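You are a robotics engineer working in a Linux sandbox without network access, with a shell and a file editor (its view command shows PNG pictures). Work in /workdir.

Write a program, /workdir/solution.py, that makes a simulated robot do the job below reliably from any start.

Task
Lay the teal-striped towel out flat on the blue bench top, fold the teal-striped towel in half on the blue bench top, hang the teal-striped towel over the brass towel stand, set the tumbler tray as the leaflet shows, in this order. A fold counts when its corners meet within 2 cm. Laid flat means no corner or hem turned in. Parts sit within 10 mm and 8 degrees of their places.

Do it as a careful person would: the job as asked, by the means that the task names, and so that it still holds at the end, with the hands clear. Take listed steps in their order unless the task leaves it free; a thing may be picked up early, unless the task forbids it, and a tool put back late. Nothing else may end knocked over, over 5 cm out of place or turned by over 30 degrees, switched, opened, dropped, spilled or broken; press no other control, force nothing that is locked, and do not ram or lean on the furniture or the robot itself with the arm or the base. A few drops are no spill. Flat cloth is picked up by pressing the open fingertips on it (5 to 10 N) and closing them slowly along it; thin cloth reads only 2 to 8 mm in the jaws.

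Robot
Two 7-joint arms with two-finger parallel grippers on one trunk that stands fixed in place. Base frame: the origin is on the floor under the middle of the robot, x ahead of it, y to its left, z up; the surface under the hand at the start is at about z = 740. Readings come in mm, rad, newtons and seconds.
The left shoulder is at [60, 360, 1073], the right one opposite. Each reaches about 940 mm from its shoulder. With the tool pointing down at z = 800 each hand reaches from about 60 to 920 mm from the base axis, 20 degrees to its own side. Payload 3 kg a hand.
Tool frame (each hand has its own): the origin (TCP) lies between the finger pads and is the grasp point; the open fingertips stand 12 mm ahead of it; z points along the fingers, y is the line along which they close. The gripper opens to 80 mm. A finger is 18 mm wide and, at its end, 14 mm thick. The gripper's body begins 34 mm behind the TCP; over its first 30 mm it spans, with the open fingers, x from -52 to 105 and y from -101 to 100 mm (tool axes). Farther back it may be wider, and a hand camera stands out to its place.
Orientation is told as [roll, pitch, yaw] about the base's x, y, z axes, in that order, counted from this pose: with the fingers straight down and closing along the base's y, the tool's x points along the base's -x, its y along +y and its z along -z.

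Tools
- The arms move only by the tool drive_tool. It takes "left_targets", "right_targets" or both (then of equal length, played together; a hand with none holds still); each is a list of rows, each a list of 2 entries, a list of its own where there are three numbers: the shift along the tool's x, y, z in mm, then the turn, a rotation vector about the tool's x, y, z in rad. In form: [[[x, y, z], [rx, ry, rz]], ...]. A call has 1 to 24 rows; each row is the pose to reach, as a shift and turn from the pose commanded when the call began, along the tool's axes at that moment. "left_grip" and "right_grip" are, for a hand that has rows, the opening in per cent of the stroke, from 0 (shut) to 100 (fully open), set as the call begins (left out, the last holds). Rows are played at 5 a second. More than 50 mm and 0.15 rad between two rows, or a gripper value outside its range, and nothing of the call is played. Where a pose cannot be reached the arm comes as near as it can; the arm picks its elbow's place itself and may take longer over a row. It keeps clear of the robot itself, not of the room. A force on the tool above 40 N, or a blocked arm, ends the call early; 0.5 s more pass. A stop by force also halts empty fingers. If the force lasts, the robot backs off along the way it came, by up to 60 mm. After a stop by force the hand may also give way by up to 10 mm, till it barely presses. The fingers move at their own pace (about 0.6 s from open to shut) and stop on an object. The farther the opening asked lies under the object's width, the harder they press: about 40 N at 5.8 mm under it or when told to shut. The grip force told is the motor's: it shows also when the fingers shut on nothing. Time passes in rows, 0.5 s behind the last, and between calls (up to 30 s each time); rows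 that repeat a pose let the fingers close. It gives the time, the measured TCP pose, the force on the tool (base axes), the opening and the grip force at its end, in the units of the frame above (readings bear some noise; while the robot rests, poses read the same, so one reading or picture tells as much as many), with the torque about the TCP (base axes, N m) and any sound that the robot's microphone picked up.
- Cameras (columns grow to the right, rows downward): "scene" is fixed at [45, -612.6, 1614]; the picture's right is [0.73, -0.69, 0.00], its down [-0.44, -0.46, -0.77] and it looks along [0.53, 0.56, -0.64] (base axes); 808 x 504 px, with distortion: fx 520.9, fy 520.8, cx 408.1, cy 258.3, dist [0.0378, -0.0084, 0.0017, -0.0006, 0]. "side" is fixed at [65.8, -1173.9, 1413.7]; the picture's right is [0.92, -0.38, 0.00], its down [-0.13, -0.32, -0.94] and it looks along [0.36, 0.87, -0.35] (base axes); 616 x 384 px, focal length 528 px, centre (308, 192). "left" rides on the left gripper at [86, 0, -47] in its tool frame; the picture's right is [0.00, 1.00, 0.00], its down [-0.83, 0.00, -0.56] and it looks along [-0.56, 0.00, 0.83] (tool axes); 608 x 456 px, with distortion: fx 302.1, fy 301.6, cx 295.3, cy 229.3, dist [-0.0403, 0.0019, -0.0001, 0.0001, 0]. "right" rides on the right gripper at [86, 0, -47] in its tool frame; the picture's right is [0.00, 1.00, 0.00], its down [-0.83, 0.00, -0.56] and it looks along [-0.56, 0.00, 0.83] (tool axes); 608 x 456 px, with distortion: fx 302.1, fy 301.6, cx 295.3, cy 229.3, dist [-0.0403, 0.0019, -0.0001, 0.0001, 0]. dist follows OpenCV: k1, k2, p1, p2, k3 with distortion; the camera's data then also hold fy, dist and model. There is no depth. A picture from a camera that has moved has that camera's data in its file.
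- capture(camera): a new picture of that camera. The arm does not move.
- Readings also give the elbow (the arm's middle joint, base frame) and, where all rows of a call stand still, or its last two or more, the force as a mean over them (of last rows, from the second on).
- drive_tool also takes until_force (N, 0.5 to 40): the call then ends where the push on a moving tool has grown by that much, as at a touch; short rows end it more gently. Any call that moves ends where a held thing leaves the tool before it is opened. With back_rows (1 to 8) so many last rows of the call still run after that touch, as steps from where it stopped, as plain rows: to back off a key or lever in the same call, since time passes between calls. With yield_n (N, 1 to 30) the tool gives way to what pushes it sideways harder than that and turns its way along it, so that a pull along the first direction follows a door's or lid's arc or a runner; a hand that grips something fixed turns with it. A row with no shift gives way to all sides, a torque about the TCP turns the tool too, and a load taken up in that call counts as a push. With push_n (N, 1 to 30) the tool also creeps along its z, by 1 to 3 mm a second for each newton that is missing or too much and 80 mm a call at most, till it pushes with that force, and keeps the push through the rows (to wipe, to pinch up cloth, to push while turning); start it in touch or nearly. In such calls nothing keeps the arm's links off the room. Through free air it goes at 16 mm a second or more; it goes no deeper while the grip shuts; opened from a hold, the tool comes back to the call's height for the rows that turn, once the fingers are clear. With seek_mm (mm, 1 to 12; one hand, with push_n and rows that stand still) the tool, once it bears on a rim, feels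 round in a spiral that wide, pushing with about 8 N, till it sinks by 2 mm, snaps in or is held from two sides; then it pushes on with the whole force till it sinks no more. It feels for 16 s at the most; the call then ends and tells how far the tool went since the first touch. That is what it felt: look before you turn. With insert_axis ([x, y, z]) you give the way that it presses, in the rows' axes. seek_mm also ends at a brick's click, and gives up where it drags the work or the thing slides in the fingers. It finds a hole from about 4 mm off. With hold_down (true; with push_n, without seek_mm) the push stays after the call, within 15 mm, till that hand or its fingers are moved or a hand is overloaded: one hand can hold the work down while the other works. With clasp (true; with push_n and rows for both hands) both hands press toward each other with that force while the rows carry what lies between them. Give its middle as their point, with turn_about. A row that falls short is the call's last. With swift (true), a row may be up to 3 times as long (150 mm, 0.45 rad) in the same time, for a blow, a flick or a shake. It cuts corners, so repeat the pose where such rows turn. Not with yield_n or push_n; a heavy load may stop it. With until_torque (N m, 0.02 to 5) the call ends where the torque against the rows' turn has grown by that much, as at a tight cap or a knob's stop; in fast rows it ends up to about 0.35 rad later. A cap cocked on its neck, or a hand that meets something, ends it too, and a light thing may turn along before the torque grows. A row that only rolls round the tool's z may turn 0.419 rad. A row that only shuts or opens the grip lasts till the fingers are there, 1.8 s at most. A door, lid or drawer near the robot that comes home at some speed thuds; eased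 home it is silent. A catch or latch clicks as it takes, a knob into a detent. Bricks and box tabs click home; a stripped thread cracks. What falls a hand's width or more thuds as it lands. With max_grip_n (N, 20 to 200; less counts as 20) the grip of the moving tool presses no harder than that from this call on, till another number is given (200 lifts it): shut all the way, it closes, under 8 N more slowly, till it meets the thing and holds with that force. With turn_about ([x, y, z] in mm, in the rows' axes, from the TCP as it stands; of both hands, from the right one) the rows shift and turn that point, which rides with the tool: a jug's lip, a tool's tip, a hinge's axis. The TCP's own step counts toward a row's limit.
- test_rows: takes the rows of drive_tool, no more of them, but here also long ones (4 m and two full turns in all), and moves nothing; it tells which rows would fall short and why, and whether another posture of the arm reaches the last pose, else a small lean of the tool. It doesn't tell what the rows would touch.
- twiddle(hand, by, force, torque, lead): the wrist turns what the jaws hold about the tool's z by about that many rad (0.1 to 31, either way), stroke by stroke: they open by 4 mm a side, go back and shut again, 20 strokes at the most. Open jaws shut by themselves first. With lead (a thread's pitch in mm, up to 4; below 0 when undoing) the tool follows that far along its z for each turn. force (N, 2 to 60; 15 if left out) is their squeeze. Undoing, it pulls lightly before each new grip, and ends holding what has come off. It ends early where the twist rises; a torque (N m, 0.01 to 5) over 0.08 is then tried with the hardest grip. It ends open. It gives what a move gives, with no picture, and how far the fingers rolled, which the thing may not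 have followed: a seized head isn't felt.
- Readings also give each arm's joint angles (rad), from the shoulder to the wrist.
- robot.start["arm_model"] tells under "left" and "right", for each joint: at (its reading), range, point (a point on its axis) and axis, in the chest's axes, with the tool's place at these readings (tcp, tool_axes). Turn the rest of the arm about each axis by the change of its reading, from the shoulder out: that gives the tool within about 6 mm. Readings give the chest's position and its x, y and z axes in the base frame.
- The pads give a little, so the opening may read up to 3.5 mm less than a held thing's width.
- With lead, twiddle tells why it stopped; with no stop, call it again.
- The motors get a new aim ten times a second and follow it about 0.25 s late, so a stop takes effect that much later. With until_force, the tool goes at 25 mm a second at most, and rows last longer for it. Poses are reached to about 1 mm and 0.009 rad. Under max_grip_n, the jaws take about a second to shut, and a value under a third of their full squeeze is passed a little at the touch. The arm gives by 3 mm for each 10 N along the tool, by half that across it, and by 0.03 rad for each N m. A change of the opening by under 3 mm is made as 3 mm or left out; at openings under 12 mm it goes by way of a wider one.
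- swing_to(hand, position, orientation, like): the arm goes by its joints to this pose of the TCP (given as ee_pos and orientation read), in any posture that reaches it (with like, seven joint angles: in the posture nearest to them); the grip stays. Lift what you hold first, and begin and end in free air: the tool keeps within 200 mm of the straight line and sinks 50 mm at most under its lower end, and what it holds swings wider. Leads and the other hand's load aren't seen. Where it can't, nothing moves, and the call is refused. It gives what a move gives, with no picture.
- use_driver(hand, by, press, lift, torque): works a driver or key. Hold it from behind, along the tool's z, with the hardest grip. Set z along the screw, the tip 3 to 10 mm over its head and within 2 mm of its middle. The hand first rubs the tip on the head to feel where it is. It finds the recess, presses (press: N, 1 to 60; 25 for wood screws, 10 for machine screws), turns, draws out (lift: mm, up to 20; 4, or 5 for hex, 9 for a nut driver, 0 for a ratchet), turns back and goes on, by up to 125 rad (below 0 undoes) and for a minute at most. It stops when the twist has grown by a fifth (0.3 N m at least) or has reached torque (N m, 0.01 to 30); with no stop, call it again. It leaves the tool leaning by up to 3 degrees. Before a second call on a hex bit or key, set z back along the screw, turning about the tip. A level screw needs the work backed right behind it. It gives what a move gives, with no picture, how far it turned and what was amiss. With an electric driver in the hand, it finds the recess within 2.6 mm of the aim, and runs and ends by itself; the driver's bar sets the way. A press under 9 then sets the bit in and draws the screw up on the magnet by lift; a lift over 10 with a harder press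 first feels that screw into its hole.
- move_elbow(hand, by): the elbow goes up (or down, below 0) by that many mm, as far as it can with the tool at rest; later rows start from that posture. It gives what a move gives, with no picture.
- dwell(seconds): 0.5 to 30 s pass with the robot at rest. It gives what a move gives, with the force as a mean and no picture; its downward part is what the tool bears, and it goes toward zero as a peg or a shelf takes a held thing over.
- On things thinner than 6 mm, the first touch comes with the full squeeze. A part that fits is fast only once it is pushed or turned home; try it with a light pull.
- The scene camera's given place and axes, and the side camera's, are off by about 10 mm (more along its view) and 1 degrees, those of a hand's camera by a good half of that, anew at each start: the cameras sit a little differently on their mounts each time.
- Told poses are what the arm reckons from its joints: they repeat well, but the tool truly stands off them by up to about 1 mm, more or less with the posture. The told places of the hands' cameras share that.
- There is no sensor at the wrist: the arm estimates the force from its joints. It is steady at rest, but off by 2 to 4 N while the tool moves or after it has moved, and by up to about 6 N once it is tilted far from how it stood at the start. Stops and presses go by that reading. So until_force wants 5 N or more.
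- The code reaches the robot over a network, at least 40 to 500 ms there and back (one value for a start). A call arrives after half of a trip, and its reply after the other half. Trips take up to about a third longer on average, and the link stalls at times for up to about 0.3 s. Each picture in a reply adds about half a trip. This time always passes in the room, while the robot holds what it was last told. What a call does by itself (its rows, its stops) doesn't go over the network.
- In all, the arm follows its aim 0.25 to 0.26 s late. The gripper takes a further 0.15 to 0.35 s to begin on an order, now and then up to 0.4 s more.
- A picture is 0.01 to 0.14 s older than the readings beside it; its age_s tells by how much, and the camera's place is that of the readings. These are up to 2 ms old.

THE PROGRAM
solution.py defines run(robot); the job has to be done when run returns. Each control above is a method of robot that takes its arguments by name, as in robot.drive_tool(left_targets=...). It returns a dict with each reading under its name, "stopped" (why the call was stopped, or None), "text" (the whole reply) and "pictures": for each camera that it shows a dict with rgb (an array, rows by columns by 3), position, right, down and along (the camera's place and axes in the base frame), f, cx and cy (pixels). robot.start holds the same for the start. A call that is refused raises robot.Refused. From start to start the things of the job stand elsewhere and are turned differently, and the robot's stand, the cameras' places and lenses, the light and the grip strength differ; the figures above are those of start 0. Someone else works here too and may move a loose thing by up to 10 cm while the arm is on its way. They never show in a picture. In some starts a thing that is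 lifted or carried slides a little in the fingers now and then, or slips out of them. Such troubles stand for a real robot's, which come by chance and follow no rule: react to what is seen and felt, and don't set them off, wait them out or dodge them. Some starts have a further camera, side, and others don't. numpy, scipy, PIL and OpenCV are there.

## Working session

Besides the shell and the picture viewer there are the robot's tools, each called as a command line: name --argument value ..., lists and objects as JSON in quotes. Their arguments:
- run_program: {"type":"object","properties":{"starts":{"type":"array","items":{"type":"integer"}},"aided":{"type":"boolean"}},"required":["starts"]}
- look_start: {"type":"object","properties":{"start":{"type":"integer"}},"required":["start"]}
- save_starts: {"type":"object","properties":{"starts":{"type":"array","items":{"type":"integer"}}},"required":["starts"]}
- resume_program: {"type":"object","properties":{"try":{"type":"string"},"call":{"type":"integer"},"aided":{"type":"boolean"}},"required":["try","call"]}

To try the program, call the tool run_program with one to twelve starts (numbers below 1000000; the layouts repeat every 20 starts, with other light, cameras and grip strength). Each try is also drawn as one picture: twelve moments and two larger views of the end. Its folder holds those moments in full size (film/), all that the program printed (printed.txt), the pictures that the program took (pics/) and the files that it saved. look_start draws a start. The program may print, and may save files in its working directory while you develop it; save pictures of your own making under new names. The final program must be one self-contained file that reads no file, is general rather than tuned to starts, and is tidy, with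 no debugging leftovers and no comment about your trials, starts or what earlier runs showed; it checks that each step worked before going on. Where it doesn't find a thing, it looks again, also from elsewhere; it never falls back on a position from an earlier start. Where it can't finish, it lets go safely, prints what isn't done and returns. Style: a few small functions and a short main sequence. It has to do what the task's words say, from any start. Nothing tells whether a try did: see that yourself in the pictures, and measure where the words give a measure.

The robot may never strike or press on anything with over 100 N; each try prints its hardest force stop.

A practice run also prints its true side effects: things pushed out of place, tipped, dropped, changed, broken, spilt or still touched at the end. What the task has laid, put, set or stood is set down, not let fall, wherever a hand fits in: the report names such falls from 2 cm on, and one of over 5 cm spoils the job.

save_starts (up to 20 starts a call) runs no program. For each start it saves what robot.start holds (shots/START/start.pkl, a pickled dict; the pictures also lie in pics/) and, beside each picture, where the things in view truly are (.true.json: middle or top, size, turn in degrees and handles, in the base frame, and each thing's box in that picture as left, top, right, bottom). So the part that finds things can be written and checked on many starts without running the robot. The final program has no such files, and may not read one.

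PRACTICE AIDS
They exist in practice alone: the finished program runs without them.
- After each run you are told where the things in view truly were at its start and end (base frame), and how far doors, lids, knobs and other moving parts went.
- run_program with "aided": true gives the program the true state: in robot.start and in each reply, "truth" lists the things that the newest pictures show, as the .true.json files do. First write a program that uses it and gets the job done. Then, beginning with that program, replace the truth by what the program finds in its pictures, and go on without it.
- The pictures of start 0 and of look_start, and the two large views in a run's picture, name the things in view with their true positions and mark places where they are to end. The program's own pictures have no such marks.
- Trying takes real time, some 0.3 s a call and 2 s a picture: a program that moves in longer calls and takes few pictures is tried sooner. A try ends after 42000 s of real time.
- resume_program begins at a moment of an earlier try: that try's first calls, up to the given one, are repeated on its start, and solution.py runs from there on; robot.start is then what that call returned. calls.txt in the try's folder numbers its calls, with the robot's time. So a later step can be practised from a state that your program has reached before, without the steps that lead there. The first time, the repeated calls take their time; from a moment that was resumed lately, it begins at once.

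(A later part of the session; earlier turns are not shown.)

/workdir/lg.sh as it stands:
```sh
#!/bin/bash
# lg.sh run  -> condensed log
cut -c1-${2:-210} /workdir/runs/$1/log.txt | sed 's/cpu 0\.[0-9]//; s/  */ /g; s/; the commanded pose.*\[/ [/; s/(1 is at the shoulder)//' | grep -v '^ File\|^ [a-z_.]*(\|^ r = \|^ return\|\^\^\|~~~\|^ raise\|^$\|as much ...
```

```bash
cd /workdir && cat > f.sh <<'EOF'
#!/bin/bash
# f.sh run [width] -> log without tracebacks
/workdir/lg.sh $1 260 | cut -c1-${2:-170} | grep -v 'Traceback\|^ [a-z]* *[a-z]*[ =(].*[^0-9.]$\|run_path\|^ usable\|^ [a-z_, ]* = \|^ lambda\|^ push_n'
EOF
chmod +x f.sh; for s in 409 405 412; do echo == $s; ./f.sh 060_start$s 150 | grep -v "locate\|posture" | head -24; done
```

```text
== 409
[ 9.4] CHECKPOINT survey
[ 18.6] flat [0.66, 0.87, 0.75, 0.5] [357. 228. 354. 357.] [344. 195. 375. -19. 538. 211. 488. 141.]
[ 18.6] edge 1 [345. 198. -96.] 0.62 0.00 0.47 0.41 498 0
[ 18.6] edge 1 [ 530. 215. -122.] 0.42 0.25 0.93 0.91 150 79
[ 18.6] edge 1 [368. -19. 79.] 0.40 0.00 0.00 0.03 141 0
[ 18.6] edge 1 [488. 137. 53.] 0.37 0.00 0.00 0.35 150 0
[ 18.6] edge -1 [ 538. 211. -112.] 0.61 0.00 0.30 0.25 150 0
[ 18.6] edge -1 [402. 209. -93.] 0.47 0.24 0.57 0.42 498 13
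[ 18.6] edge -1 [374. -18. 87.] 0.78 0.00 0.00 0.03 141 0
[ 18.6] edge -1 [335. 101. 102.] 0.36 0.00 0.00 0.07 498 0
[ 18.6] plan_flat first [438. 170. 0.] L [ 335. 149. 1134. 0. 9. 0.] 0.0 R [ 420. -449. 1120. -0. 0. 32.] 80.0 
[ 31.8] pinch left L [ 342. 191. 757. 0. -0. -113.] 6.6 R [ 420. -450. 1120. -0. 0. 32.] 80.0 
[ 50.5] pinch right L [374. 314. 827. 0. 0. -90.] 5.9 R [374. -13. 756. -0. -0. 81.] 5.2 
[ 50.5] take_near_edge L [374. 314. 827. 0. 0. -90.] 5.9 R [374. -13. 756. -0. -0. 81.] 5.2 
[ 65.5] spread L [335. 389. 773. -0. 45. -90.] 5.2 R [336. -48. 771. -1. 0. 90.] 4.4 
[ 75.9] flat [0.68, 0.94, 0.84, 0.82] [68. 39. 68. 32.] [337. 418. 302. 16. 527. 430. 554. -8.]
[ 75.9] blunt [10. 4. 5. 3.]
[ 79.6] edge 1 [334. 420. -95.] 0.70 0.95 0.84 0.95 1190 1582
[ 79.6] edge 1 [383. 419. -76.] 0.43 0.39 0.78 0.95 1190 1582
[ 79.6] edge 1 [555. -8. 88.] 0.84 0.86 0.80 0.96 1582 1190
[ 79.6] edge 1 [311. 15. 96.] 0.39 0.38 0.82 0.92 1582 1190
[ 79.6] edge -1 [527. 430. -84.] 0.86 0.84 0.75 0.97 1190 1582
[ 79.6] edge -1 [447. 422. -97.] 0.37 0.40 0.84 0.95 1190 1582
[ 79.6] edge -1 [302. 16. 87.] 0.95 0.70 0.82 0.92 1582 1190
== 405
[ 11.4] CHECKPOINT survey
[ 21.3] flat [0.9, 0.89, 0.77, 0.47] [309. 252. 223. 309.] [ 338. -8. 329. -213. 564. -49. 325. -208.]
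[ 21.3] edge 1 [337. -8. -90.] 0.92 0.00 0.00 0.04 616 0
[ 21.3] edge 1 [ 557. -44. -125.] 0.41 0.00 0.25 0.67 165 0
[ 21.3] edge 1 [530. -79. 42.] 0.45 0.00 0.00 0.38 0 0
[ 21.3] edge 1 [ 346. -217. 88.] 0.38 0.00 0.00 0.07 376 0
[ 21.3] edge -1 [ 565. -49. -131.] 0.65 0.29 0.65 0.83 165 92
[ 21.3] edge -1 [ 435. -14. -113.] 0.52 0.00 0.00 0.17 616 0
[ 21.3] edge -1 [ 329. -212. 63.] 0.77 0.00 0.00 0.05 376 0
[ 21.3] edge -1 [ 333. -102. 84.] 0.41 0.00 0.00 0.07 616 0
[ 21.3] plan_flat edge [406. -29. 0.] L [ 335. -48. 1134. 0. 9. 0.] 0.0 R [ 420. -450. 1119. 0. 0. 33.] 80.0 
[ 36.9] pinch left L [ 554. -54. 758. -0. 30. -154.] 3.9 R [ 420. -450. 1120. 0. 0. 33.] 80.0 
[ 53.3] pinch right L [ 554. -55. 758. 0. 30. -154.] 3.9 R [ 378. -228. 756. 0. 0. 39.] 6.2 
[ 72.5] spread L [303. 189. 772. 0. 45. -90.] 3.7 R [ 303. -247. 772. -0. 22. 90.] 4.8 
[ 87.5] flat [0.85, 0.55, 0.88, 0.93] [ 21. 197. 91. 197.] [ 267. 210. 272. -238. 489. 121. 319. -277.]
[ 87.5] edge 1 [266. 211. -71.] 0.60 0.42 0.93 0.63 362 140
[ 87.5] edge 1 [467. 127. -95.] 0.37 0.42 0.88 0.95 777 140
[ 87.5] edge 1 [ 318. -277. 55.] 0.91 0.90 0.88 0.93 202 777
[ 87.5] edge 1 [ 427. -191. 99.] 0.78 0.90 0.97 0.97 834 777
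[ 87.5] edge -1 [ 490. 121. -104.] 0.90 0.91 0.91 0.95 777 202
[ 87.5] edge -1 [255. 204. -53.] 0.53 0.78 0.82 0.97 362 834
[ 87.5] edge -1 [ 299. -265. 69.] 0.42 0.38 0.82 0.94 140 777
[ 87.5] edge -1 [ 402. -197. 122.] 0.34 0.59 0.98 0.97 834 362
[ 87.5] plan_flat edge [406. -29. 0.] L [ 362. -29. 1135. -0. 9. 0.] 0.0 R [ 422. -450. 1120. 0. 0. 33.] 79.8 
== 412
[ 9.4] CHECKPOINT survey
[ 18.9] flat [0.83, 0.69, 0.45, 0.42] [300. 305. 305. 300.] [447. 191. 521. -8. 554. 194. 506. -11.]
[ 18.9] edge 1 [448. 190. -83.] 0.84 0.08 0.30 0.40 490 0
[ 18.9] edge 1 [ 595. 198. -119.] 0.40 0.00 0.00 0.19 490 0
[ 18.9] edge 1 [518. -8. 112.] 0.39 0.00 0.00 0.01 88 0
[ 18.9] edge 1 [586. 109. 99.] 0.31 0.00 0.00 0.26 490 0
[ 18.9] edge -1 [557. 202. -72.] 0.44 0.07 0.30 0.32 490 0
[ 18.9] edge -1 [452. 189. -97.] 0.37 0.00 0.00 0.05 490 0
[ 18.9] edge -1 [521. -9. 99.] 0.61 0.00 0.00 0.02 88 0
[ 18.9] edge -1 [458. 93. 93.] 0.38 0.00 0.00 0.06 490 0
[ 18.9] plan_flat first [486. 143. 0.] L [ 402. 148. 1134. 0. 8. 0.] 0.0 R [ 420. -449. 1120. 0. 0. 32.] 79.9 
[ 31.5] pinch left L [448. 187. 756. 1. 0. -82.] 4.1 R [ 420. -449. 1120. 0. 0. 32.] 79.9 
[ 45.7] missed right [518. -4. 760. 0. 10. 89.] [516. -8. 88.]
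[ 61.7] missed right [505. 3. 759. -1. -0. 76.] [496. -1. 76.]
[ 72.8] missed right [496. 15. 762. 0. -1. 76.] [479. 8. 76.]
[ 74.2] SETBACK the fingers did not catch the towel flat_step>take_near_edge>pinch
[ 80.4] put_down L [500. 314. 807. -0. -0. -90.] 43.9 R [495. 14. 799. 0. 0. 76.] 36.0 
[ 80.4] lay_down L [500. 314. 807. -0. -0. -90.] 43.9 R [495. 14. 799. 0. 0. 76.] 36.0 
[ 94.4] flat [0.76, 0.83, 0.66, 0.43] [195. 242. 211. 242.] [471. 320. 457. 13. 667. 226. 471. 5.]
[ 94.4] edge 1 [471. 321. -98.] 0.71 0.76 0.82 0.51 419 172
[ 94.4] edge 1 [537. 301. -99.] 0.46 0.69 0.73 0.94 419 172
[ 94.4] edge 1 [471. 7. 85.] 0.35 0.45 0.85 0.59 172 419
[ 94.4] edge 1 [466. 234. 39.] 0.27 0.00 0.00 0.07 419 0
[ 94.4] edge -1 [ 672. 226. -114.] 0.52 0.00 0.32 0.25 23 0
```

```bash
cd /workdir && ls && wc -l src/*.py && cat make.sh && cat src/p1.py src/p2.py
```

```text
base.py
f.sh
lg.sh
lib0.py
make.sh
montage.py
pics
runs
sheet.py
shots
solution.py
src
src_ctx4
src_ctx5
src_ctx6
src_ctx7
src_ctx8
start0
t1.py
tmp
   79 src/dev.py
   16 src/layouts.py
  417 src/p1.py
  206 src/p2.py
   96 src/p3.py
  422 src/p4.py
  192 src/p5.py
  179 src/p6.py
   77 src/p7.py
   12 src/t.py
   15 src/t0.py
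   25 src/t_drop.py
    4 src/t_job.py
 1740 total
#!/bin/bash
# make.sh [dev tail files...]
cd /workdir; cat src/p[1-9].py "$@" > solution.py; python3 -m pyflakes solution.py 2>/dev/null; python3 -c "import ast;ast.parse(open('solution.py').read())"; wc -l solution.py
"""Lay a towel flat, fold it, hang it over its stand, then set the tumbler tray.

Lengths are in mm and angles in degrees, in the base frame. A hand's pose is
[x, y, z, roll, pitch, yaw]; the place of a thing on the bench is [x, y, yaw].
"""
import itertools
from collections import namedtuple
from contextlib import suppress

import cv2
import numpy as np
from scipy.optimize import least_squares
from scipy.spatial.transform import Rotation

HANDS = ("left", "right")
SIDE, OTHER = {"left": 1, "right": -1}, {"left": "right", "right": "left"}
SHOULDER = {"left": np.array([60, 360, 1073]), "right": np.array([60, -360, 1073])}
MID_YAW = {"left": -65, "right": 65}       # middle of each wrist's travel
CAMERA = np.array([86, 0, -47])            # hand camera in the tool frame
CAMERA_TILT = 34                           # between its view and the fingers

BENCH = 740
CLOTH = BENCH + 4
TOWEL_LENGTH, TOWEL_WIDTH = 480, 298
INSET = 20                                 # a corner is pinched this far inside both edges
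CREASE_INSET = 42                          # the folded towel is pinched this far from its crease
RAIL, RAIL_LENGTH = BENCH + 213, 360
LEAFLET_SLOPE, LEAFLET_HEIGHT = np.tan(np.radians(30)), 262
TRAY_FLOOR, RING_OFFSET = BENCH + 6, 47    # the rings lie this far from the tray's middle
MAT_RADIUS, MAT_TOP = 38, TRAY_FLOOR + 6
MAT_CENTRE, SLOTS = BENCH + 44, (22, -22)  # where the mats stand in their rack
GLASS_HEIGHT = 85


class Setback(Exception):
    """A step did not come out as it should."""


class OutOfReach(Setback):
    """An arm cannot get where it is needed."""


# ------------------------------------------------------------------ geometry

def unit(yaw):
    return np.array([np.cos(np.radians(yaw)), np.sin(np.radians(yaw))])


def bearing(vector):
    return np.degrees(np.arctan2(vector[1], vector[0]))


def wrap(angle, middle=0, period=360):
    return (angle - middle + period / 2) % period - period / 2 + middle


def ramp(value, low, high):
    return np.clip((value - low) / (high - low), 0, 1)


def lattice(*ticks):
    return np.array(list(itertools.product(*ticks)), float)


def rod(start, end, count):
    return np.linspace(start, end, count)


def ring(radius, z, angles=range(0, 360, 20)):
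    return np.array([[*(radius * unit(angle)), z] for angle in angles])


def put(points, places):
    """Points of a thing's own frame in the base frame, for one place or many."""
    x, y, yaw = np.moveaxis(np.asarray(places, float)[..., None], -2, 0)
    u, v, z = np.asarray(points, float).T
    cos, sin = np.cos(np.radians(yaw)), np.sin(np.radians(yaw))
    return np.stack(np.broadcast_arrays(x + u * cos - v * sin, y + u * sin + v * cos, z), -1)


def axes_of(pose):
    turn = Rotation.from_euler("xyz", np.asarray(pose)[..., 3:], degrees=True)
    return turn.as_matrix() @ np.diag([-1, 1, -1])


def hand_pose(xy, z, yaw, pitch=0, roll=0):
    return np.array([xy[0], xy[1], z, roll, pitch, yaw], float)


def shifted(pose, dx=0, dy=0, dz=0):
    return np.add(pose, [dx, dy, dz, 0, 0, 0])


def backed_off(pose, distance):
    return shifted(pose, *(-distance * axes_of(pose)[:, 2]))


def viewpoint(xy, distance, yaw=0, tilt=5, aside=0):
    """The hand's pose from which its camera sees a spot of the bench, `tilt` off the vertical
    and `aside` off the picture's middle, away from the fingers."""
    pose = hand_pose(xy, BENCH, yaw, CAMERA_TILT - aside - tilt)
    ahead, across = unit(CAMERA_TILT - aside)
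    return shifted(pose, *(-axes_of(pose) @ (CAMERA + distance * np.array([-across, 0, ahead]))))


# ------------------------------------------------------------------ pictures

class View:
    """A hand camera's picture, with the correction of that camera's mount."""

    def __init__(self, picture, mount=np.zeros(6)):
        told = np.column_stack([picture[key] for key in ("right", "down", "along")])
        self.origin = picture["position"] + told @ mount[3:]
        self.axes = told @ Rotation.from_rotvec(mount[:3]).as_matrix()
        self.lens = np.array([[picture["f"], 0, picture["cx"]],
                              [0, picture.get("fy", picture["f"]), picture["cy"]], [0, 0, 1]])
        self.dist = np.array(picture.get("dist", np.zeros(5)), float)
        self.rgb = np.asarray(picture["rgb"])
        self.maps = {}

    def pixels(self, points):
        x, y, z = np.moveaxis((points - self.origin) @ self.axes, -1, 0)
        x, y = x / np.maximum(z, 1), y / np.maximum(z, 1)
        r2 = np.minimum(x * x + y * y, 3)
        gain = 1 + self.dist[0] * r2 + self.dist[1] * r2 * r2
        return np.stack([x * gain, y * gain], -1) * np.diag(self.lens)[:2] + self.lens[:2, 2]

    def rays(self, pixels):
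        """Unit directions in the camera's own axes."""
        flat = cv2.undistortPoints(pixels.reshape(-1, 1, 2), self.lens, self.dist)[:, 0]
        rays = np.column_stack([flat, np.ones(len(flat))])
        return rays / np.linalg.norm(rays, axis=1, keepdims=True)

    def read(self, image, points):
        """The image's values where the points appear; NaN outside the picture."""
        pixels = self.pixels(points).astype(np.float32).reshape(-1, 2)
        rows = np.resize(pixels, (len(pixels) // 1000 + 1, 1000, 2))
        values = cv2.remap(image, rows, None, cv2.INTER_LINEAR, borderValue=(np.nan,) * 3)
        return values.reshape(-1, *image.shape[2:])[:len(pixels)].reshape(
            points.shape[:-1] + image.shape[2:])

    def logs(self):
        return np.log(cv2.GaussianBlur(self.rgb.astype(np.float32), (0, 0), 0.7) + 2)

    def classify(self, tint, pose, opening):
        """Rate each pixel from 0 to 1 for each material, by its colour against the bench's."""
        logs = self.logs()
        red, blue = (logs[..., c] - logs[..., 1] - tint[c] for c in (0, 2))
        bench = ramp(np.hypot(red, blue), 0.09, 0.04)
        light = logs[..., 1] - np.median(logs[..., 1][bench >= min(1, bench.max())])
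        white = ramp(light + 1.5 * np.clip(red - blue, 0, 0.2), 0.35, 0.55) * ramp(blue, -0.35, -0.25)
        teal = ramp(red - 0.8 * blue, -0.05, -0.25) * ramp(logs[..., 0], np.log(245), np.log(215))
        darker = cv2.morphologyEx(logs[..., 0], cv2.MORPH_BLACKHAT, np.ones((41, 41)))
        warm = ramp(red, 0.12, 0.22) * ramp(blue, -0.25, -0.4)
        maps = {"bench": bench * ramp(light, 0.5, 0.35), "teal": teal, "warm": warm,
                "stripe": ramp(red - 0.8 * blue, 0.12, -0.05) * ramp(darker, 0.03, 0.15),
                "striped": cv2.dilate(teal, np.ones((21, 21))),
                "cloth": np.minimum(white + teal, 1),
                "mat": warm * ramp(blue, -0.65, -0.95),
                "brass": warm * ramp(red, 0.45, 0.35),
                "green": ramp(blue, -0.08, -0.2) * ramp(red, 0.04, -0.04) * (1 - teal),
                "brown": ramp(red, 0.15, 0.35) * ramp(red + blue, -0.12, 0.02),
                "tray": ramp(red, 0.03, 0.07) * ramp(red - blue, 0.45, 0.35) * ramp(light, 0.3, 0.1)}
        hidden = np.zeros(light.shape, np.float32)
        for side in (1, -1):
            finger = [[x, side * (opening / 2 + y), z] for x in (-12, 12)
                      for y, z in ((-4, 14), (17, 14), (-4, -12), (17, -4), (8, -34), (46, -34))]
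            outline = self.pixels(pose[:3] + finger @ axes_of(pose).T).astype(np.int32)
            cv2.fillConvexPoly(hidden, cv2.convexHull(outline), np.nan)
        self.maps = {name: (cv2.GaussianBlur(image, (0, 0), 0.7) + hidden).astype(np.float32)
                     for name, image in maps.items()}
        return self


def bench_tint(views):
    """Log colour of the bench against its green: the bluest wide area in one camera's pictures."""
    spots = lattice(range(250, 900, 10), range(-600, 500, 10), [BENCH])
    colours = np.concatenate([view.read(view.logs(), spots) for view in views])
    colours = (colours - colours[:, 1:2])[~np.isnan(colours[:, 0])]
    blueness = colours[:, 2] - colours[:, 0]
    return np.median(colours[abs(blueness - np.percentile(blueness, 85)) < 0.06], axis=0)


def match_features(views):
    """Features seen in two views: the two views' numbers and the ray in each."""
    found = []
    for view in views:
        grey = cv2.cvtColor(view.rgb, cv2.COLOR_RGB2GRAY)
        keys, looks = cv2.SIFT_create(1200, contrastThreshold=0.015).detectAndCompute(grey, None)
        found.append((view.rays(cv2.KeyPoint_convert(keys) - 0.25), looks))
    pairs = [(i, j, found[i][0][best.queryIdx], found[j][0][best.trainIdx])
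             for i, j in itertools.combinations(range(len(views)), 2)
             for best, second in cv2.BFMatcher().knnMatch(found[i][1], found[j][1], k=2)
             if best.distance < 0.8 * second.distance]
    return [np.array(column) for column in zip(*pairs)]


def calibrate(shots):
    """The mounts that make the matched rays of (hand, picture) shots meet, and where they meet."""
    first, second, ray_a, ray_b = match_features([View(picture) for _, picture in shots])
    spread = np.tile(np.repeat([0.01, 7], 3), 2)

    def meet(guess):
        mounts = dict(zip(HANDS, (guess * spread).reshape(2, 6)))
        views = [View(picture, mounts[hand]) for hand, picture in shots]
        axes, origins = np.array([v.axes for v in views]), np.array([v.origin for v in views])
        a, b = np.einsum("nij,nj->ni", axes[first], ray_a), np.einsum("nij,nj->ni", axes[second], ray_b)
        base, normal = origins[second] - origins[first], np.cross(a, b)
        size = np.linalg.norm(normal, axis=1)
        s, t = ((np.cross(base, ray) * normal).sum(1) / size ** 2 for ray in (b, a))
        miss = views[0].lens[0, 0] * (base * normal).sum(1) / size / np.hypot(s, t)
        sound = (size > 0.1) & (np.minimum(s, t) > 200) & (np.minimum(s, t) < 1600)
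        return miss, sound, origins[first] + a * s[:, None], mounts

    guess = np.zeros(12)
    for gate, scale in ((15, 3), (4, 0.5), (1.5, 0.5)):
        miss, sound = meet(guess)[:2]
        keep = sound & (abs(miss) < gate)
        guess = least_squares(lambda g: np.r_[meet(g)[0][keep] / scale, g], guess, loss="soft_l1").x
    points, mounts = meet(guess)[2:]
    return mounts, points[keep]


# ------------------------------------------------------------ finding things

# A model has a landmark, which must show its material, and cues: each is a material,
# points of the thing that show it and points beside the thing that do not.
Model = namedtuple("Model", "material landmark cues")
Match = namedtuple("Match", "place score")


def glass_radius(from_mouth):
    return np.interp(from_mouth, [0, GLASS_HEIGHT], [29.5, 23.7])


def glass_points(margin=0):
    return np.concatenate([ring(glass_radius(z) + margin, BENCH + z) for z in (2, 42, 84)])


def glass_model(colour):
    return Model(colour, [0, 0, BENCH + 42], [(colour, glass_points(-3), None)])


def standing_model(colour, z):
    """The outline of a glass that stands mouth down at a height, seen along its x."""
    def silhouette(margin):
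        sides = [ring(glass_radius(up) + margin, z + up, (-90, 90)) for up in range(25, 80, 10)]
        return np.concatenate([ring(glass_radius(85) + margin, z + 85, range(-90, 91, 10)), *sides])
    return Model(colour, [0, 0, z + 85], [(colour, np.r_[silhouette(-2), silhouette(-6)], np.r_[silhouette(2), silhouette(6)])])


def lying_model(colour):
    """The outline of a glass that lies with its mouth toward its x, seen from above."""
    def silhouette(margin):
        sides = [[GLASS_HEIGHT / 2 - up, side * (glass_radius(up) + margin), BENCH + glass_radius(up)]
                 for up in range(5, 85, 5) for side in (1, -1)]
        ends = lattice(np.array([1, -1]) * (GLASS_HEIGHT / 2 + 2 * margin), range(-18, 19, 6), [BENCH + 27])
        return np.r_[sides, ends]
    return Model(colour, [0, 0, BENCH + 27], [(colour, np.r_[silhouette(-2), silhouette(-6)], np.r_[silhouette(2), silhouette(6)])])


def mat_arcs(slots, *radii):
    return np.array([[r * c, slot, MAT_CENTRE + r * s] for slot in slots for r in radii
                     for c, s in map(unit, range(0, 181, 18))]).reshape(-1, 3)


def rack_model(slots):
    return Model("warm", [0, 0, BENCH + 20], [("mat", mat_arcs(slots, 27, 31, 35), mat_arcs(slots, 39, 43))])


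def rim_model():
    """A standing mat, seen edge on."""
    return Model("mat", [0, 0, MAT_CENTRE + 36], [("mat", mat_arcs((-2, 0, 2), 36), mat_arcs((-7, -5, 5, 7), 36))])


def mat_model(z):
    return Model("mat", [0, 0, z], [("mat", np.r_[ring(31, z), ring(35, z)], np.r_[ring(39, z), ring(43, z)])])


def outline(half_x, half_y, z, count=10):
    corners = [[half_x * i, half_y * j, z] for i, j in ((1, 1), (-1, 1), (-1, -1), (1, -1), (1, 1))]
    return np.concatenate([rod(a, b, count) for a, b in zip(corners, corners[1:])])


def tray_model():
    def rims(z, *margins):
        return np.concatenate([outline(100 + m, 53 + m, z) for m in margins])
    return Model("tray", [0, 0, TRAY_FLOOR], [("tray", rims(BENCH + 7, -2, -8), rims(BENCH + 4, 3, 9))])


def stand_points(count):
    ends = [[-RAIL_LENGTH / 2, 0, RAIL], [RAIL_LENGTH / 2, 0, RAIL]]
    return np.concatenate([rod(*ends, count)] + [rod(end, [*end[:2], BENCH + 5], count) for end in ends])


def stand_model():
    skin = np.concatenate([stand_points(10) + offset for offset in 4 * np.r_[np.eye(3), -np.eye(3)]])
    return Model("brass", [0, 0, RAIL], [("brass", skin, None)])


def patch(side, along, across=(3, 9, 16), z=CLOTH):
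    """Points of the towel, given from a corner along its long edge and across, in the frame
    of that corner's pinch point: x runs in along the long edge, the hem toward y * side."""
    return (lattice(along, across, [z]) - [INSET, INSET, 0]) * [1, side, 1]


def stripe_cue(side, across):
    return "stripe", patch(side, (19, 22, 42, 63, 73), across), patch(side, (5, 11, 29, 35, 51), across)


def edge_cues(side, size=1, z=CLOTH):
    along, across = size * np.array([6, 14, 24, 34, 46]), size * np.array([4, 9, 14])
    return [("cloth", patch(side, (4, 9), across, z), patch(side, (-4, -9), across, z)),
            ("cloth", patch(side, along, (3, 7), z), patch(side, along, (-3, -7), z))]


def corner_model(side, size=1):
    """A corner that lies flat."""
    stripes = stripe_cue(side, size * np.array([3, 9, 16]))
    return Model("teal", patch(side, [68], [10])[0], edge_cues(side, size) + [stripes])


def tip_model(side):
    """A corner that sticks out of a heap, however bent; a pleat has more cloth beside it."""
    free = "cloth", patch(side, (6, 20, 34), (3, 7)), patch(side, (-8, 6, 20, 34), (-14, -22, -32))
    striped = "striped", patch(side, (22, 42, 60), [6]), None
    return Model("striped", patch(side, [55], [8])[0], edge_cues(side) + [free, striped])


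def end_model():
    """Any end that sticks out of a heap, against its x."""
    beside = np.r_[ring(30, CLOTH, range(60, 301, 20)), ring(42, CLOTH, range(120, 241, 20))]
    return Model("striped", [20, 0, CLOTH], [("cloth", lattice((-16, -8, 4, 20), (-3, 3), [CLOTH]), beside)])


def crease_model(side):
    """An end of the fold's crease; it is pinched farther in than a corner, to catch both layers."""
    deeper = np.array([CREASE_INSET - INSET, -4 * side, 0])
    cues = [(material, on - deeper, off - deeper) for material, on, off in edge_cues(side, 2.2, CLOTH + 6)]
    return Model("cloth", [0, 0, CLOTH + 8], cues)


def shown(views, material, points):
    """How much each point looks like a material, as a mean over the views that see it."""
    values = np.array([view.read(view.maps[material], points) for view in views])
    seen = ~np.isnan(values)
    return np.where(seen, values, 0).sum(0) / np.maximum(seen.sum(0), min(len(views), 2))


def score(views, cues, places):
    """From 0 to 1; every cue has to fit for a high score."""
    def level(material, points):
        return 0 if points is None else shown(views, material, put(points, places)).mean(-1)
    contrasts = [level(material, on) - level(material, off) for material, on, off in cues]
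    return (np.mean(contrasts, axis=0) + np.min(contrasts, axis=0)) / 2


def refine(views, cues, place, turn):
    steps = lattice((0, -1, 1), (0, -1, 1), (0, -1, 1)) * [3, 3, turn]
    for shrink in 0.85 ** np.arange(16):
        trials = place + steps * shrink
        scores = score(views, cues, trials)
        place = trials[scores.argmax()]
    return Match(place, scores.max())


def search(views, model, spots, yaws=(0,), count=1):
    """The best matches of a model whose landmark is at one of the spots, best first."""
    there = shown(views, model.material, np.column_stack([spots, np.full(len(spots), model.landmark[2])]))
    spots = spots[np.argsort(-there)[:min((there > 0.4).sum(), 2500)]]
    if not len(spots):
        return [Match(np.zeros(3), 0)]
    places = [np.column_stack([spots - put([model.landmark], [0, 0, yaw])[0, :2], np.full(len(spots), yaw)])
              for yaw in yaws]
    scores = np.concatenate([score(views, model.cues, part) for part in places])
    places, matches = np.concatenate(places), []
    for _ in range(count):
        place = places[scores.argmax()]
        matches.append(refine(views, model.cues, place, np.ptp(yaws) / len(yaws) / 2))
        scores[np.linalg.norm(places[:, :2] - place[:2], axis=1) < 50] = -1
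    return sorted(matches, key=lambda match: -match.score)


def around(xy, span, step=3):
    ticks = np.arange(-span, span + 1, step)
    return lattice(ticks, ticks) + xy[:2]


def locate(views, model, guess, span, turn=0):
    """The best match within `span` and `turn` of a guessed place."""
    landmark = put([model.landmark], guess)[0]
    return search(views, model, around(landmark, span), guess[2] + np.linspace(-turn, turn, turn // 4 + 1))[0]


def find_front(views):
    """x of the bench's front edge."""
    xs = np.arange(120, 620, 2)
    spots = lattice(xs, range(-550, 400, 10), [BENCH]).reshape(len(xs), -1, 3)
    blue = np.median(shown(views, "bench", spots), axis=1)
    return xs[np.argmax(blue > 0.3)]


def find_leaflet(points, front):
    """The middle of the leaflet's lower edge with the way it faces, and its half width."""
    points = points[(points[:, 0] > front + 280) & (abs(points[:, 2] - BENCH - 140) < 125)]
    best = np.zeros(len(points), bool)
    for yaw in np.arange(-40, 40, 0.5):
        depth = points[:, :2] @ unit(yaw) - (points[:, 2] - BENCH) * LEAFLET_SLOPE
        near = abs(depth[:, None] - depth[::5]) < 4
        on = near[:, near.sum(0).argmax()]
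        if on.sum() > best.sum():
            best, facing, distance = on, yaw, np.median(depth[on])
    if best.sum() < 30:
        raise Setback("the leaflet was not found")
    low, high = np.percentile(points[best, :2] @ unit(facing + 90), [1, 99])
    middle = distance * unit(facing) + (low + high) / 2 * unit(facing + 90)
    return np.array([*middle, facing]), (high - low) / 2 + 30


# ------------------------------------------------------------------ the robot

def hand_boxes(opening):
    """Boxes in the tool frame round the fingers, their links, body, camera, handle and wrist."""
    half = opening / 2
    return np.array([[[-10, -half - 15, -10], [10, half + 15, 12]],
                     [[-12, -half - 35, -34], [12, half + 35, -10]],
                     [[-52, -101, -110], [35, 101, -34]],
                     [[35, -22, -72], [108, 22, -30]],
                     [[-92, -25, -150], [0, 25, -100]],
                     [[-60, -60, -270], [60, 60, -110]]])


PARKED = {hand: hand_pose([420, 450 * SIDE[hand]], BENCH + 380, MID_YAW[hand] / 2) for hand in HANDS}
EASY_POSTURE = [0, -0.3, 0, 2.2, 0, 1.4, 0]
LOAD = np.array([[-34, -34, -72], [34, 34, 22]])      # round a mat or glass in the fingers


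def box_distance(points, low, high):
    """From each point to a box; below zero inside it."""
    beyond = np.maximum(low - points, points - high)
    return np.linalg.norm(np.maximum(beyond, 0), axis=-1) + np.minimum(beyond.max(-1), 0)


def between(waypoints, step=45, turn=7.5):
    """Poses that lead through the waypoints, for one hand or for both, in small enough steps."""
    poses = []
    for start, end in zip(waypoints, waypoints[1:]):
        change = (end - start).reshape(-1, 6)
        count = max(np.linalg.norm(change[:, :3], axis=1).max() / step, abs(change[:, 3:]).sum(1).max() / turn)
        poses.extend(np.linspace(start, end, int(np.ceil(count)) + 1)[1:])
    return np.array(poses or waypoints[-1:])


def rows_from(start, poses):
    axes = axes_of(start)
    turns = Rotation.from_matrix(axes.T @ axes_of(poses)).as_rotvec()
    return np.stack([(poses[:, :3] - start[:3]) @ axes, turns], 1).tolist()


class Cell:
    """The robot, with what it has found out about its cameras and the bench."""

    def __init__(self, robot):
        self.robot, self.state = robot, dict(robot.start)
        self.mounts, self.tints = {}, {}
        self.shapes = {name: thing.shape for name, thing in THINGS.items()}
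        self.shapes["mat"] = ring(MAT_RADIUS, BENCH + 6)
        self.places, self.bodies = {}, {}
        self.front, self.towel = None, None
        self.load, self.pinching = None, set()
        self.setbacks, self.touch_ups, self.lifts = 0, 0, []

    def pose(self, hand):
        roll, pitch, yaw = np.degrees(self.state[hand + "_orientation"])
        return np.array([*self.state[hand + "_ee_pos"], roll, pitch, wrap(yaw, MID_YAW[hand])])

    def width(self, hand):
        return self.state[hand + "_width"]

    def picture(self, hand):
        return self.robot.capture(camera=hand)["pictures"][hand]

    def look(self, hand):
        view = View(self.picture(hand), self.mounts[hand])
        return view.classify(self.tints[hand], self.pose(hand), self.width(hand))

    def note(self, name, place):
        self.places[name], self.bodies[name] = place, put(self.shapes[name], place)

    def obstacles(self, without=()):
        return np.concatenate([body for name, body in self.bodies.items() if name not in without])

    def clearance(self, hand, poses, opening, without=()):
        """The least room that the hand and its load have at any of these poses, both from the
        things on the bench and from the pose where the elbow is fully bent."""
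        points, boxes, least = self.obstacles(without), hand_boxes(opening), 60
        for pose in np.reshape(poses, (-1, 6)):
            axes = axes_of(pose)
            flange = pose[:3] - 207 * axes[:, 2]
            inward = np.cross(axes[:, 2], np.cross(SHOULDER[hand] - flange, axes[:, 2]))
            wrist = flange + 88 * inward / np.linalg.norm(inward)
            near = points[np.linalg.norm(points - pose[:3], axis=1) < 340] - pose[:3]
            least = min(least, np.linalg.norm(points - wrist, axis=1).min() - 85,
                        (np.linalg.norm(SHOULDER[hand] - wrist) - 195) / 2,
                        box_distance((near @ axes)[:, None], boxes[:, 0], boxes[:, 1]).min(initial=least))
            if self.load and hand == "right":
                least = box_distance(near, *LOAD).min(initial=least)
        return least

    def reaches(self, paths):
        """Whether the hands can follow these waypoints from where they are."""
        waypoints = [np.array([self.pose(hand) for hand in paths]), *np.stack(list(paths.values()), 1)]
        poses = between(waypoints, step=1000, turn=100)
        rows = {hand + "_targets": rows_from(self.pose(hand), poses[:, i]) for i, hand in enumerate(paths)}
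        return "short" not in self.robot.test_rows(**rows)["text"]

    def move(self, paths, opening=None, step=45, hold=0, **options):
        """Lead hands through their waypoints, {hand: poses}; tells whether a touch ended it."""
        starts = np.array([self.pose(hand) for hand in paths])
        poses = between([starts, *np.stack(list(paths.values()), 1)], step)
        poses = np.concatenate([poses, poses[-1:].repeat(hold, 0)])
        for part in np.array_split(poses, -(-len(poses) // 22)):
            for i, hand in enumerate(paths):
                options[hand + "_targets"] = rows_from(starts[i], part[:, i])
                if opening is not None:
                    options[hand + "_grip"] = opening / 0.8
            self.state.update(self.robot.drive_tool(**options))
            if self.state["stopped"] and "as was asked" in self.state["stopped"]:
                return True
            if self.state["stopped"]:
                raise Setback(self.state["stopped"])
            starts = part[-1]
            missed = max(np.linalg.norm(self.pose(hand)[:3] - starts[i, :3]) for i, hand in enumerate(paths))
            if missed > 10 and "push_n" not in options:
                raise OutOfReach("an arm did not reach its pose")
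        return False

    def grip(self, hand, opening, hold=2, **options):
        self.move({hand: [self.pose(hand)]}, opening, hold=hold, **options)

    def route(self, hand, poses):
        """The lowest clear way to the first of these poses from which the arm can follow the rest."""
        start, goal = self.pose(hand), poses[0]

        def via(pose, height, out=0):
            radial = pose[:2] - SHOULDER[hand][:2]
            return shifted(pose, *(max(out - np.linalg.norm(radial), 0) * unit(bearing(radial))), max(height - pose[2], 0))
        middle = (start + goal) / 2
        routes = [[via(start, height, out), via(middle, height, 1.1 * out), via(goal, height, out), goal]
                  for height in (0, BENCH + 180, BENCH + 260, BENCH + 340) for out in (0, 360)]
        opening = self.width(hand)
        ends = max(self.clearance(hand, [start, goal], opening) - 2, -5)
        rooms = np.array([self.clearance(hand, between([start, *route], 25), opening) for route in routes])
        order = np.argsort(-np.minimum(rooms, min(25, ends)), kind="stable")
        return next((routes[i] for i in order[rooms[order] >= min(5, ends)][:3]
                     if self.reaches({hand: routes[i] + list(poses[1:])})), None)

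    def swing(self, hand, pose):
        """Go to a pose by the joints, into the arm's easy posture."""
        with suppress(self.robot.Refused):
            self.state.update(self.robot.swing_to(hand=hand, position=pose[:3].tolist(), like=EASY_POSTURE,
                                                  orientation=np.radians(pose[3:]).tolist()))

    def raise_elbow(self, hand):
        """Bring back an elbow that has swung out sideways, with the hand at rest."""
        elbow, tool = (self.state[hand + part] - SHOULDER[hand] for part in ("_elbow", "_ee_pos"))
        if abs(elbow[:2] @ unit(bearing(tool) + 90)) > 110:
            with suppress(self.robot.Refused):
                self.state.update(self.robot.move_elbow(hand=hand, by=300))

    def relax(self, hand):
        """Untwist the upper arm of a free hand."""
        if abs(self.state[hand + "_joint angles"][2]) > 0.7:
            self.swing(hand, self.pose(hand))

    def unwind(self, hand):
        """Raise the hand, if need be by a swing, and park the arm in its easy posture."""
        pose = self.pose(hand)
        height = max(pose[2], BENCH + 340)
        with suppress(Setback):
            self.move({hand: [shifted(pose, dz=height - pose[2])]})
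        if BENCH + 90 < self.pose(hand)[2] < BENCH + 200:
            self.swing(hand, hand_pose(pose, height, pose[5]))
        if self.pose(hand)[2] > BENCH + 200:
            self.swing(hand, PARKED[hand])

    def go(self, hand, ways, opening, what, without=(), enough=15):
        """Of several lists of waypoints, take the first that has room and is in reach, and travel
        to its beginning. If the arm's posture is in the way, unwind it and try once more."""
        routes = {}

        def usable(way):
            routes[hand] = self.route(hand, way)
            return routes[hand]
        for last in (False, True):
            try:
                way = choose(ways, lambda way: self.clearance(hand, between(way, 25), opening, without),
                             usable, what, enough)
                self.move({hand: routes[hand]}, None if self.load and hand == "right" else opening)
                return way
            except OutOfReach:
                if last:
                    raise
                self.unwind(hand)

    def park(self, hand):
        self.go(hand, [[PARKED[hand]]], 80, "park")
        self.relax(hand)


def choose(options, room, usable, what, enough=15, least=3):
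    """The first usable option with enough room; failing that, the usable one with the most."""
    tight = []
    for option in options:
        space = room(option)
        if space >= enough and usable(option):
            return option
        if least <= space < enough:
            tight.append((-space, len(tight), option))
    for _, _, option in sorted(tight):
        if usable(option):
            return option
    raise OutOfReach("there is no room to " + what)
```

```bash
cd /workdir && cat src/p3.py
```

```text
# ------------------------------------------------------------------ the survey

def stand_shape():
    feet = [ring(26, BENCH + 5) + [x, 0, 0] for x in (-RAIL_LENGTH / 2, RAIL_LENGTH / 2)]
    return np.concatenate([stand_points(24) + offset for offset in 9 * np.r_[np.eye(3), -np.eye(3)]] + feet)


def leaflet_shape(half_width):
    across, up = lattice(np.linspace(-half_width, half_width, 30), np.linspace(0, LEAFLET_HEIGHT, 18)).T
    return np.column_stack([up * LEAFLET_SLOPE, across, BENCH + up])


def rack_shape(slots):
    return np.concatenate([outline(40, 36, BENCH + 40), mat_arcs(slots, MAT_RADIUS)])


Thing = namedtuple("Thing", "model yaws shape")
THINGS = {"stand": Thing(stand_model(), range(-15, 16, 3), stand_shape()),
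          "tray": Thing(tray_model(), range(0, 180, 10), outline(100, 53, BENCH + 9, 20)),
          "rack": Thing(rack_model(SLOTS), range(-90, 90, 10), rack_shape(SLOTS)),
          "green": Thing(glass_model("green"), (0,), glass_points()),
          "brown": Thing(glass_model("brown"), (0,), glass_points())}

SURVEY = [{"left": [viewpoint([520, 150], 560)], "right": [viewpoint([570, -300], 560)]},
          {"left": [viewpoint([600, 330], 520, 35, 25)], "right": [viewpoint([600, -380], 500, -35, 25)]},
          {"left": [viewpoint([620, 40], 480, -60, 32)], "right": [viewpoint([620, -200], 480, 60, 32)]}]


def bench_spots(cell):
    """Spots of the bench that are not behind the leaflet."""
    spots = lattice(np.arange(cell.front, cell.front + 520, 4), np.arange(-720, 620, 4))
    leaflet = cell.places["leaflet"]
    depth, across = ((spots - leaflet[:2]) @ unit(leaflet[2] + turn) for turn in (0, 90))
    return spots[(depth < 0) | (abs(across) > 220)]


def survey(cell):
    """Look over the bench, calibrate the hand cameras on it and find every thing but the towel."""
    shots = []
    aside = 40 * min(cell.setbacks, 1) * unit(100 * cell.setbacks)
    for paths in [None] + SURVEY:
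        if paths:
            cell.move({hand: shifted(paths[hand], *aside) for hand in HANDS}, 80, hold=1)
        shots += [(hand, cell.picture(hand), cell.pose(hand)) for hand in HANDS]
    cell.mounts, points = calibrate([shot[:2] for shot in shots])
    cell.tints = {hand: bench_tint([View(picture) for _, picture, _ in shots[i::2]])
                  for i, hand in enumerate(HANDS)}
    views = [View(picture, cell.mounts[hand]).classify(cell.tints[hand], pose, 80)
             for hand, picture, pose in shots]
    cell.front = find_front(views[2:4])
    leaflet, half_width = find_leaflet(points, cell.front)
    cell.shapes["leaflet"] = leaflet_shape(half_width)
    cell.note("leaflet", leaflet)
    for name, thing in THINGS.items():
        match = search(views, thing.model, bench_spots(cell), thing.yaws)[0]
        if match.score < 0.3:
            raise Setback("the %s was not found" % name)
        cell.note(name, match.place)
    cell.towel = free_middle(cell)
    return True


def free_middle(cell):
    """The middle of the free part of the bench, beside the stand."""
    return np.array([max(cell.front + 130, 380), cell.places["stand"][1] - 310, 0])


def recheck(cell, view):
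    """Follow up loose things that a view shows to have been moved."""
    for name in ("tray", "rack", "green", "brown"):
        thing, place = THINGS[name], cell.places[name]
        if score([view], thing.model.cues, place) < 0.3:
            match = search([view], thing.model, around(place, 120, 4), thing.yaws)[0]
            if match.score > 0.55:
                cell.note(name, match.place)


def overview(cell, xy, distance=470):
    """The left camera's view of a spot from above, with the right arm and the fingers out of its way."""
    cell.park("right")
    ways = [[viewpoint(xy, distance - less, yaw, tilt, 10)]
            for less in (0, 60) for yaw in (0, -30) for tilt in np.roll((15, 22, 8), cell.setbacks)]
    cell.go("left", ways, 0, "look at the towel")
    cell.relax("left")
    view = cell.look("left")
    recheck(cell, view)
    return view


def peek(cell, hand, xy):
    """A hand camera's close view of a spot, from that hand's side."""
    ways = [[viewpoint(xy, distance, -SIDE[hand] * yaw, 24)] for distance in (300, 380) for yaw in (75, 45, 105, 15)]
    cell.go(hand, ways, 0, "look at the towel")
    return cell.look(hand)
```

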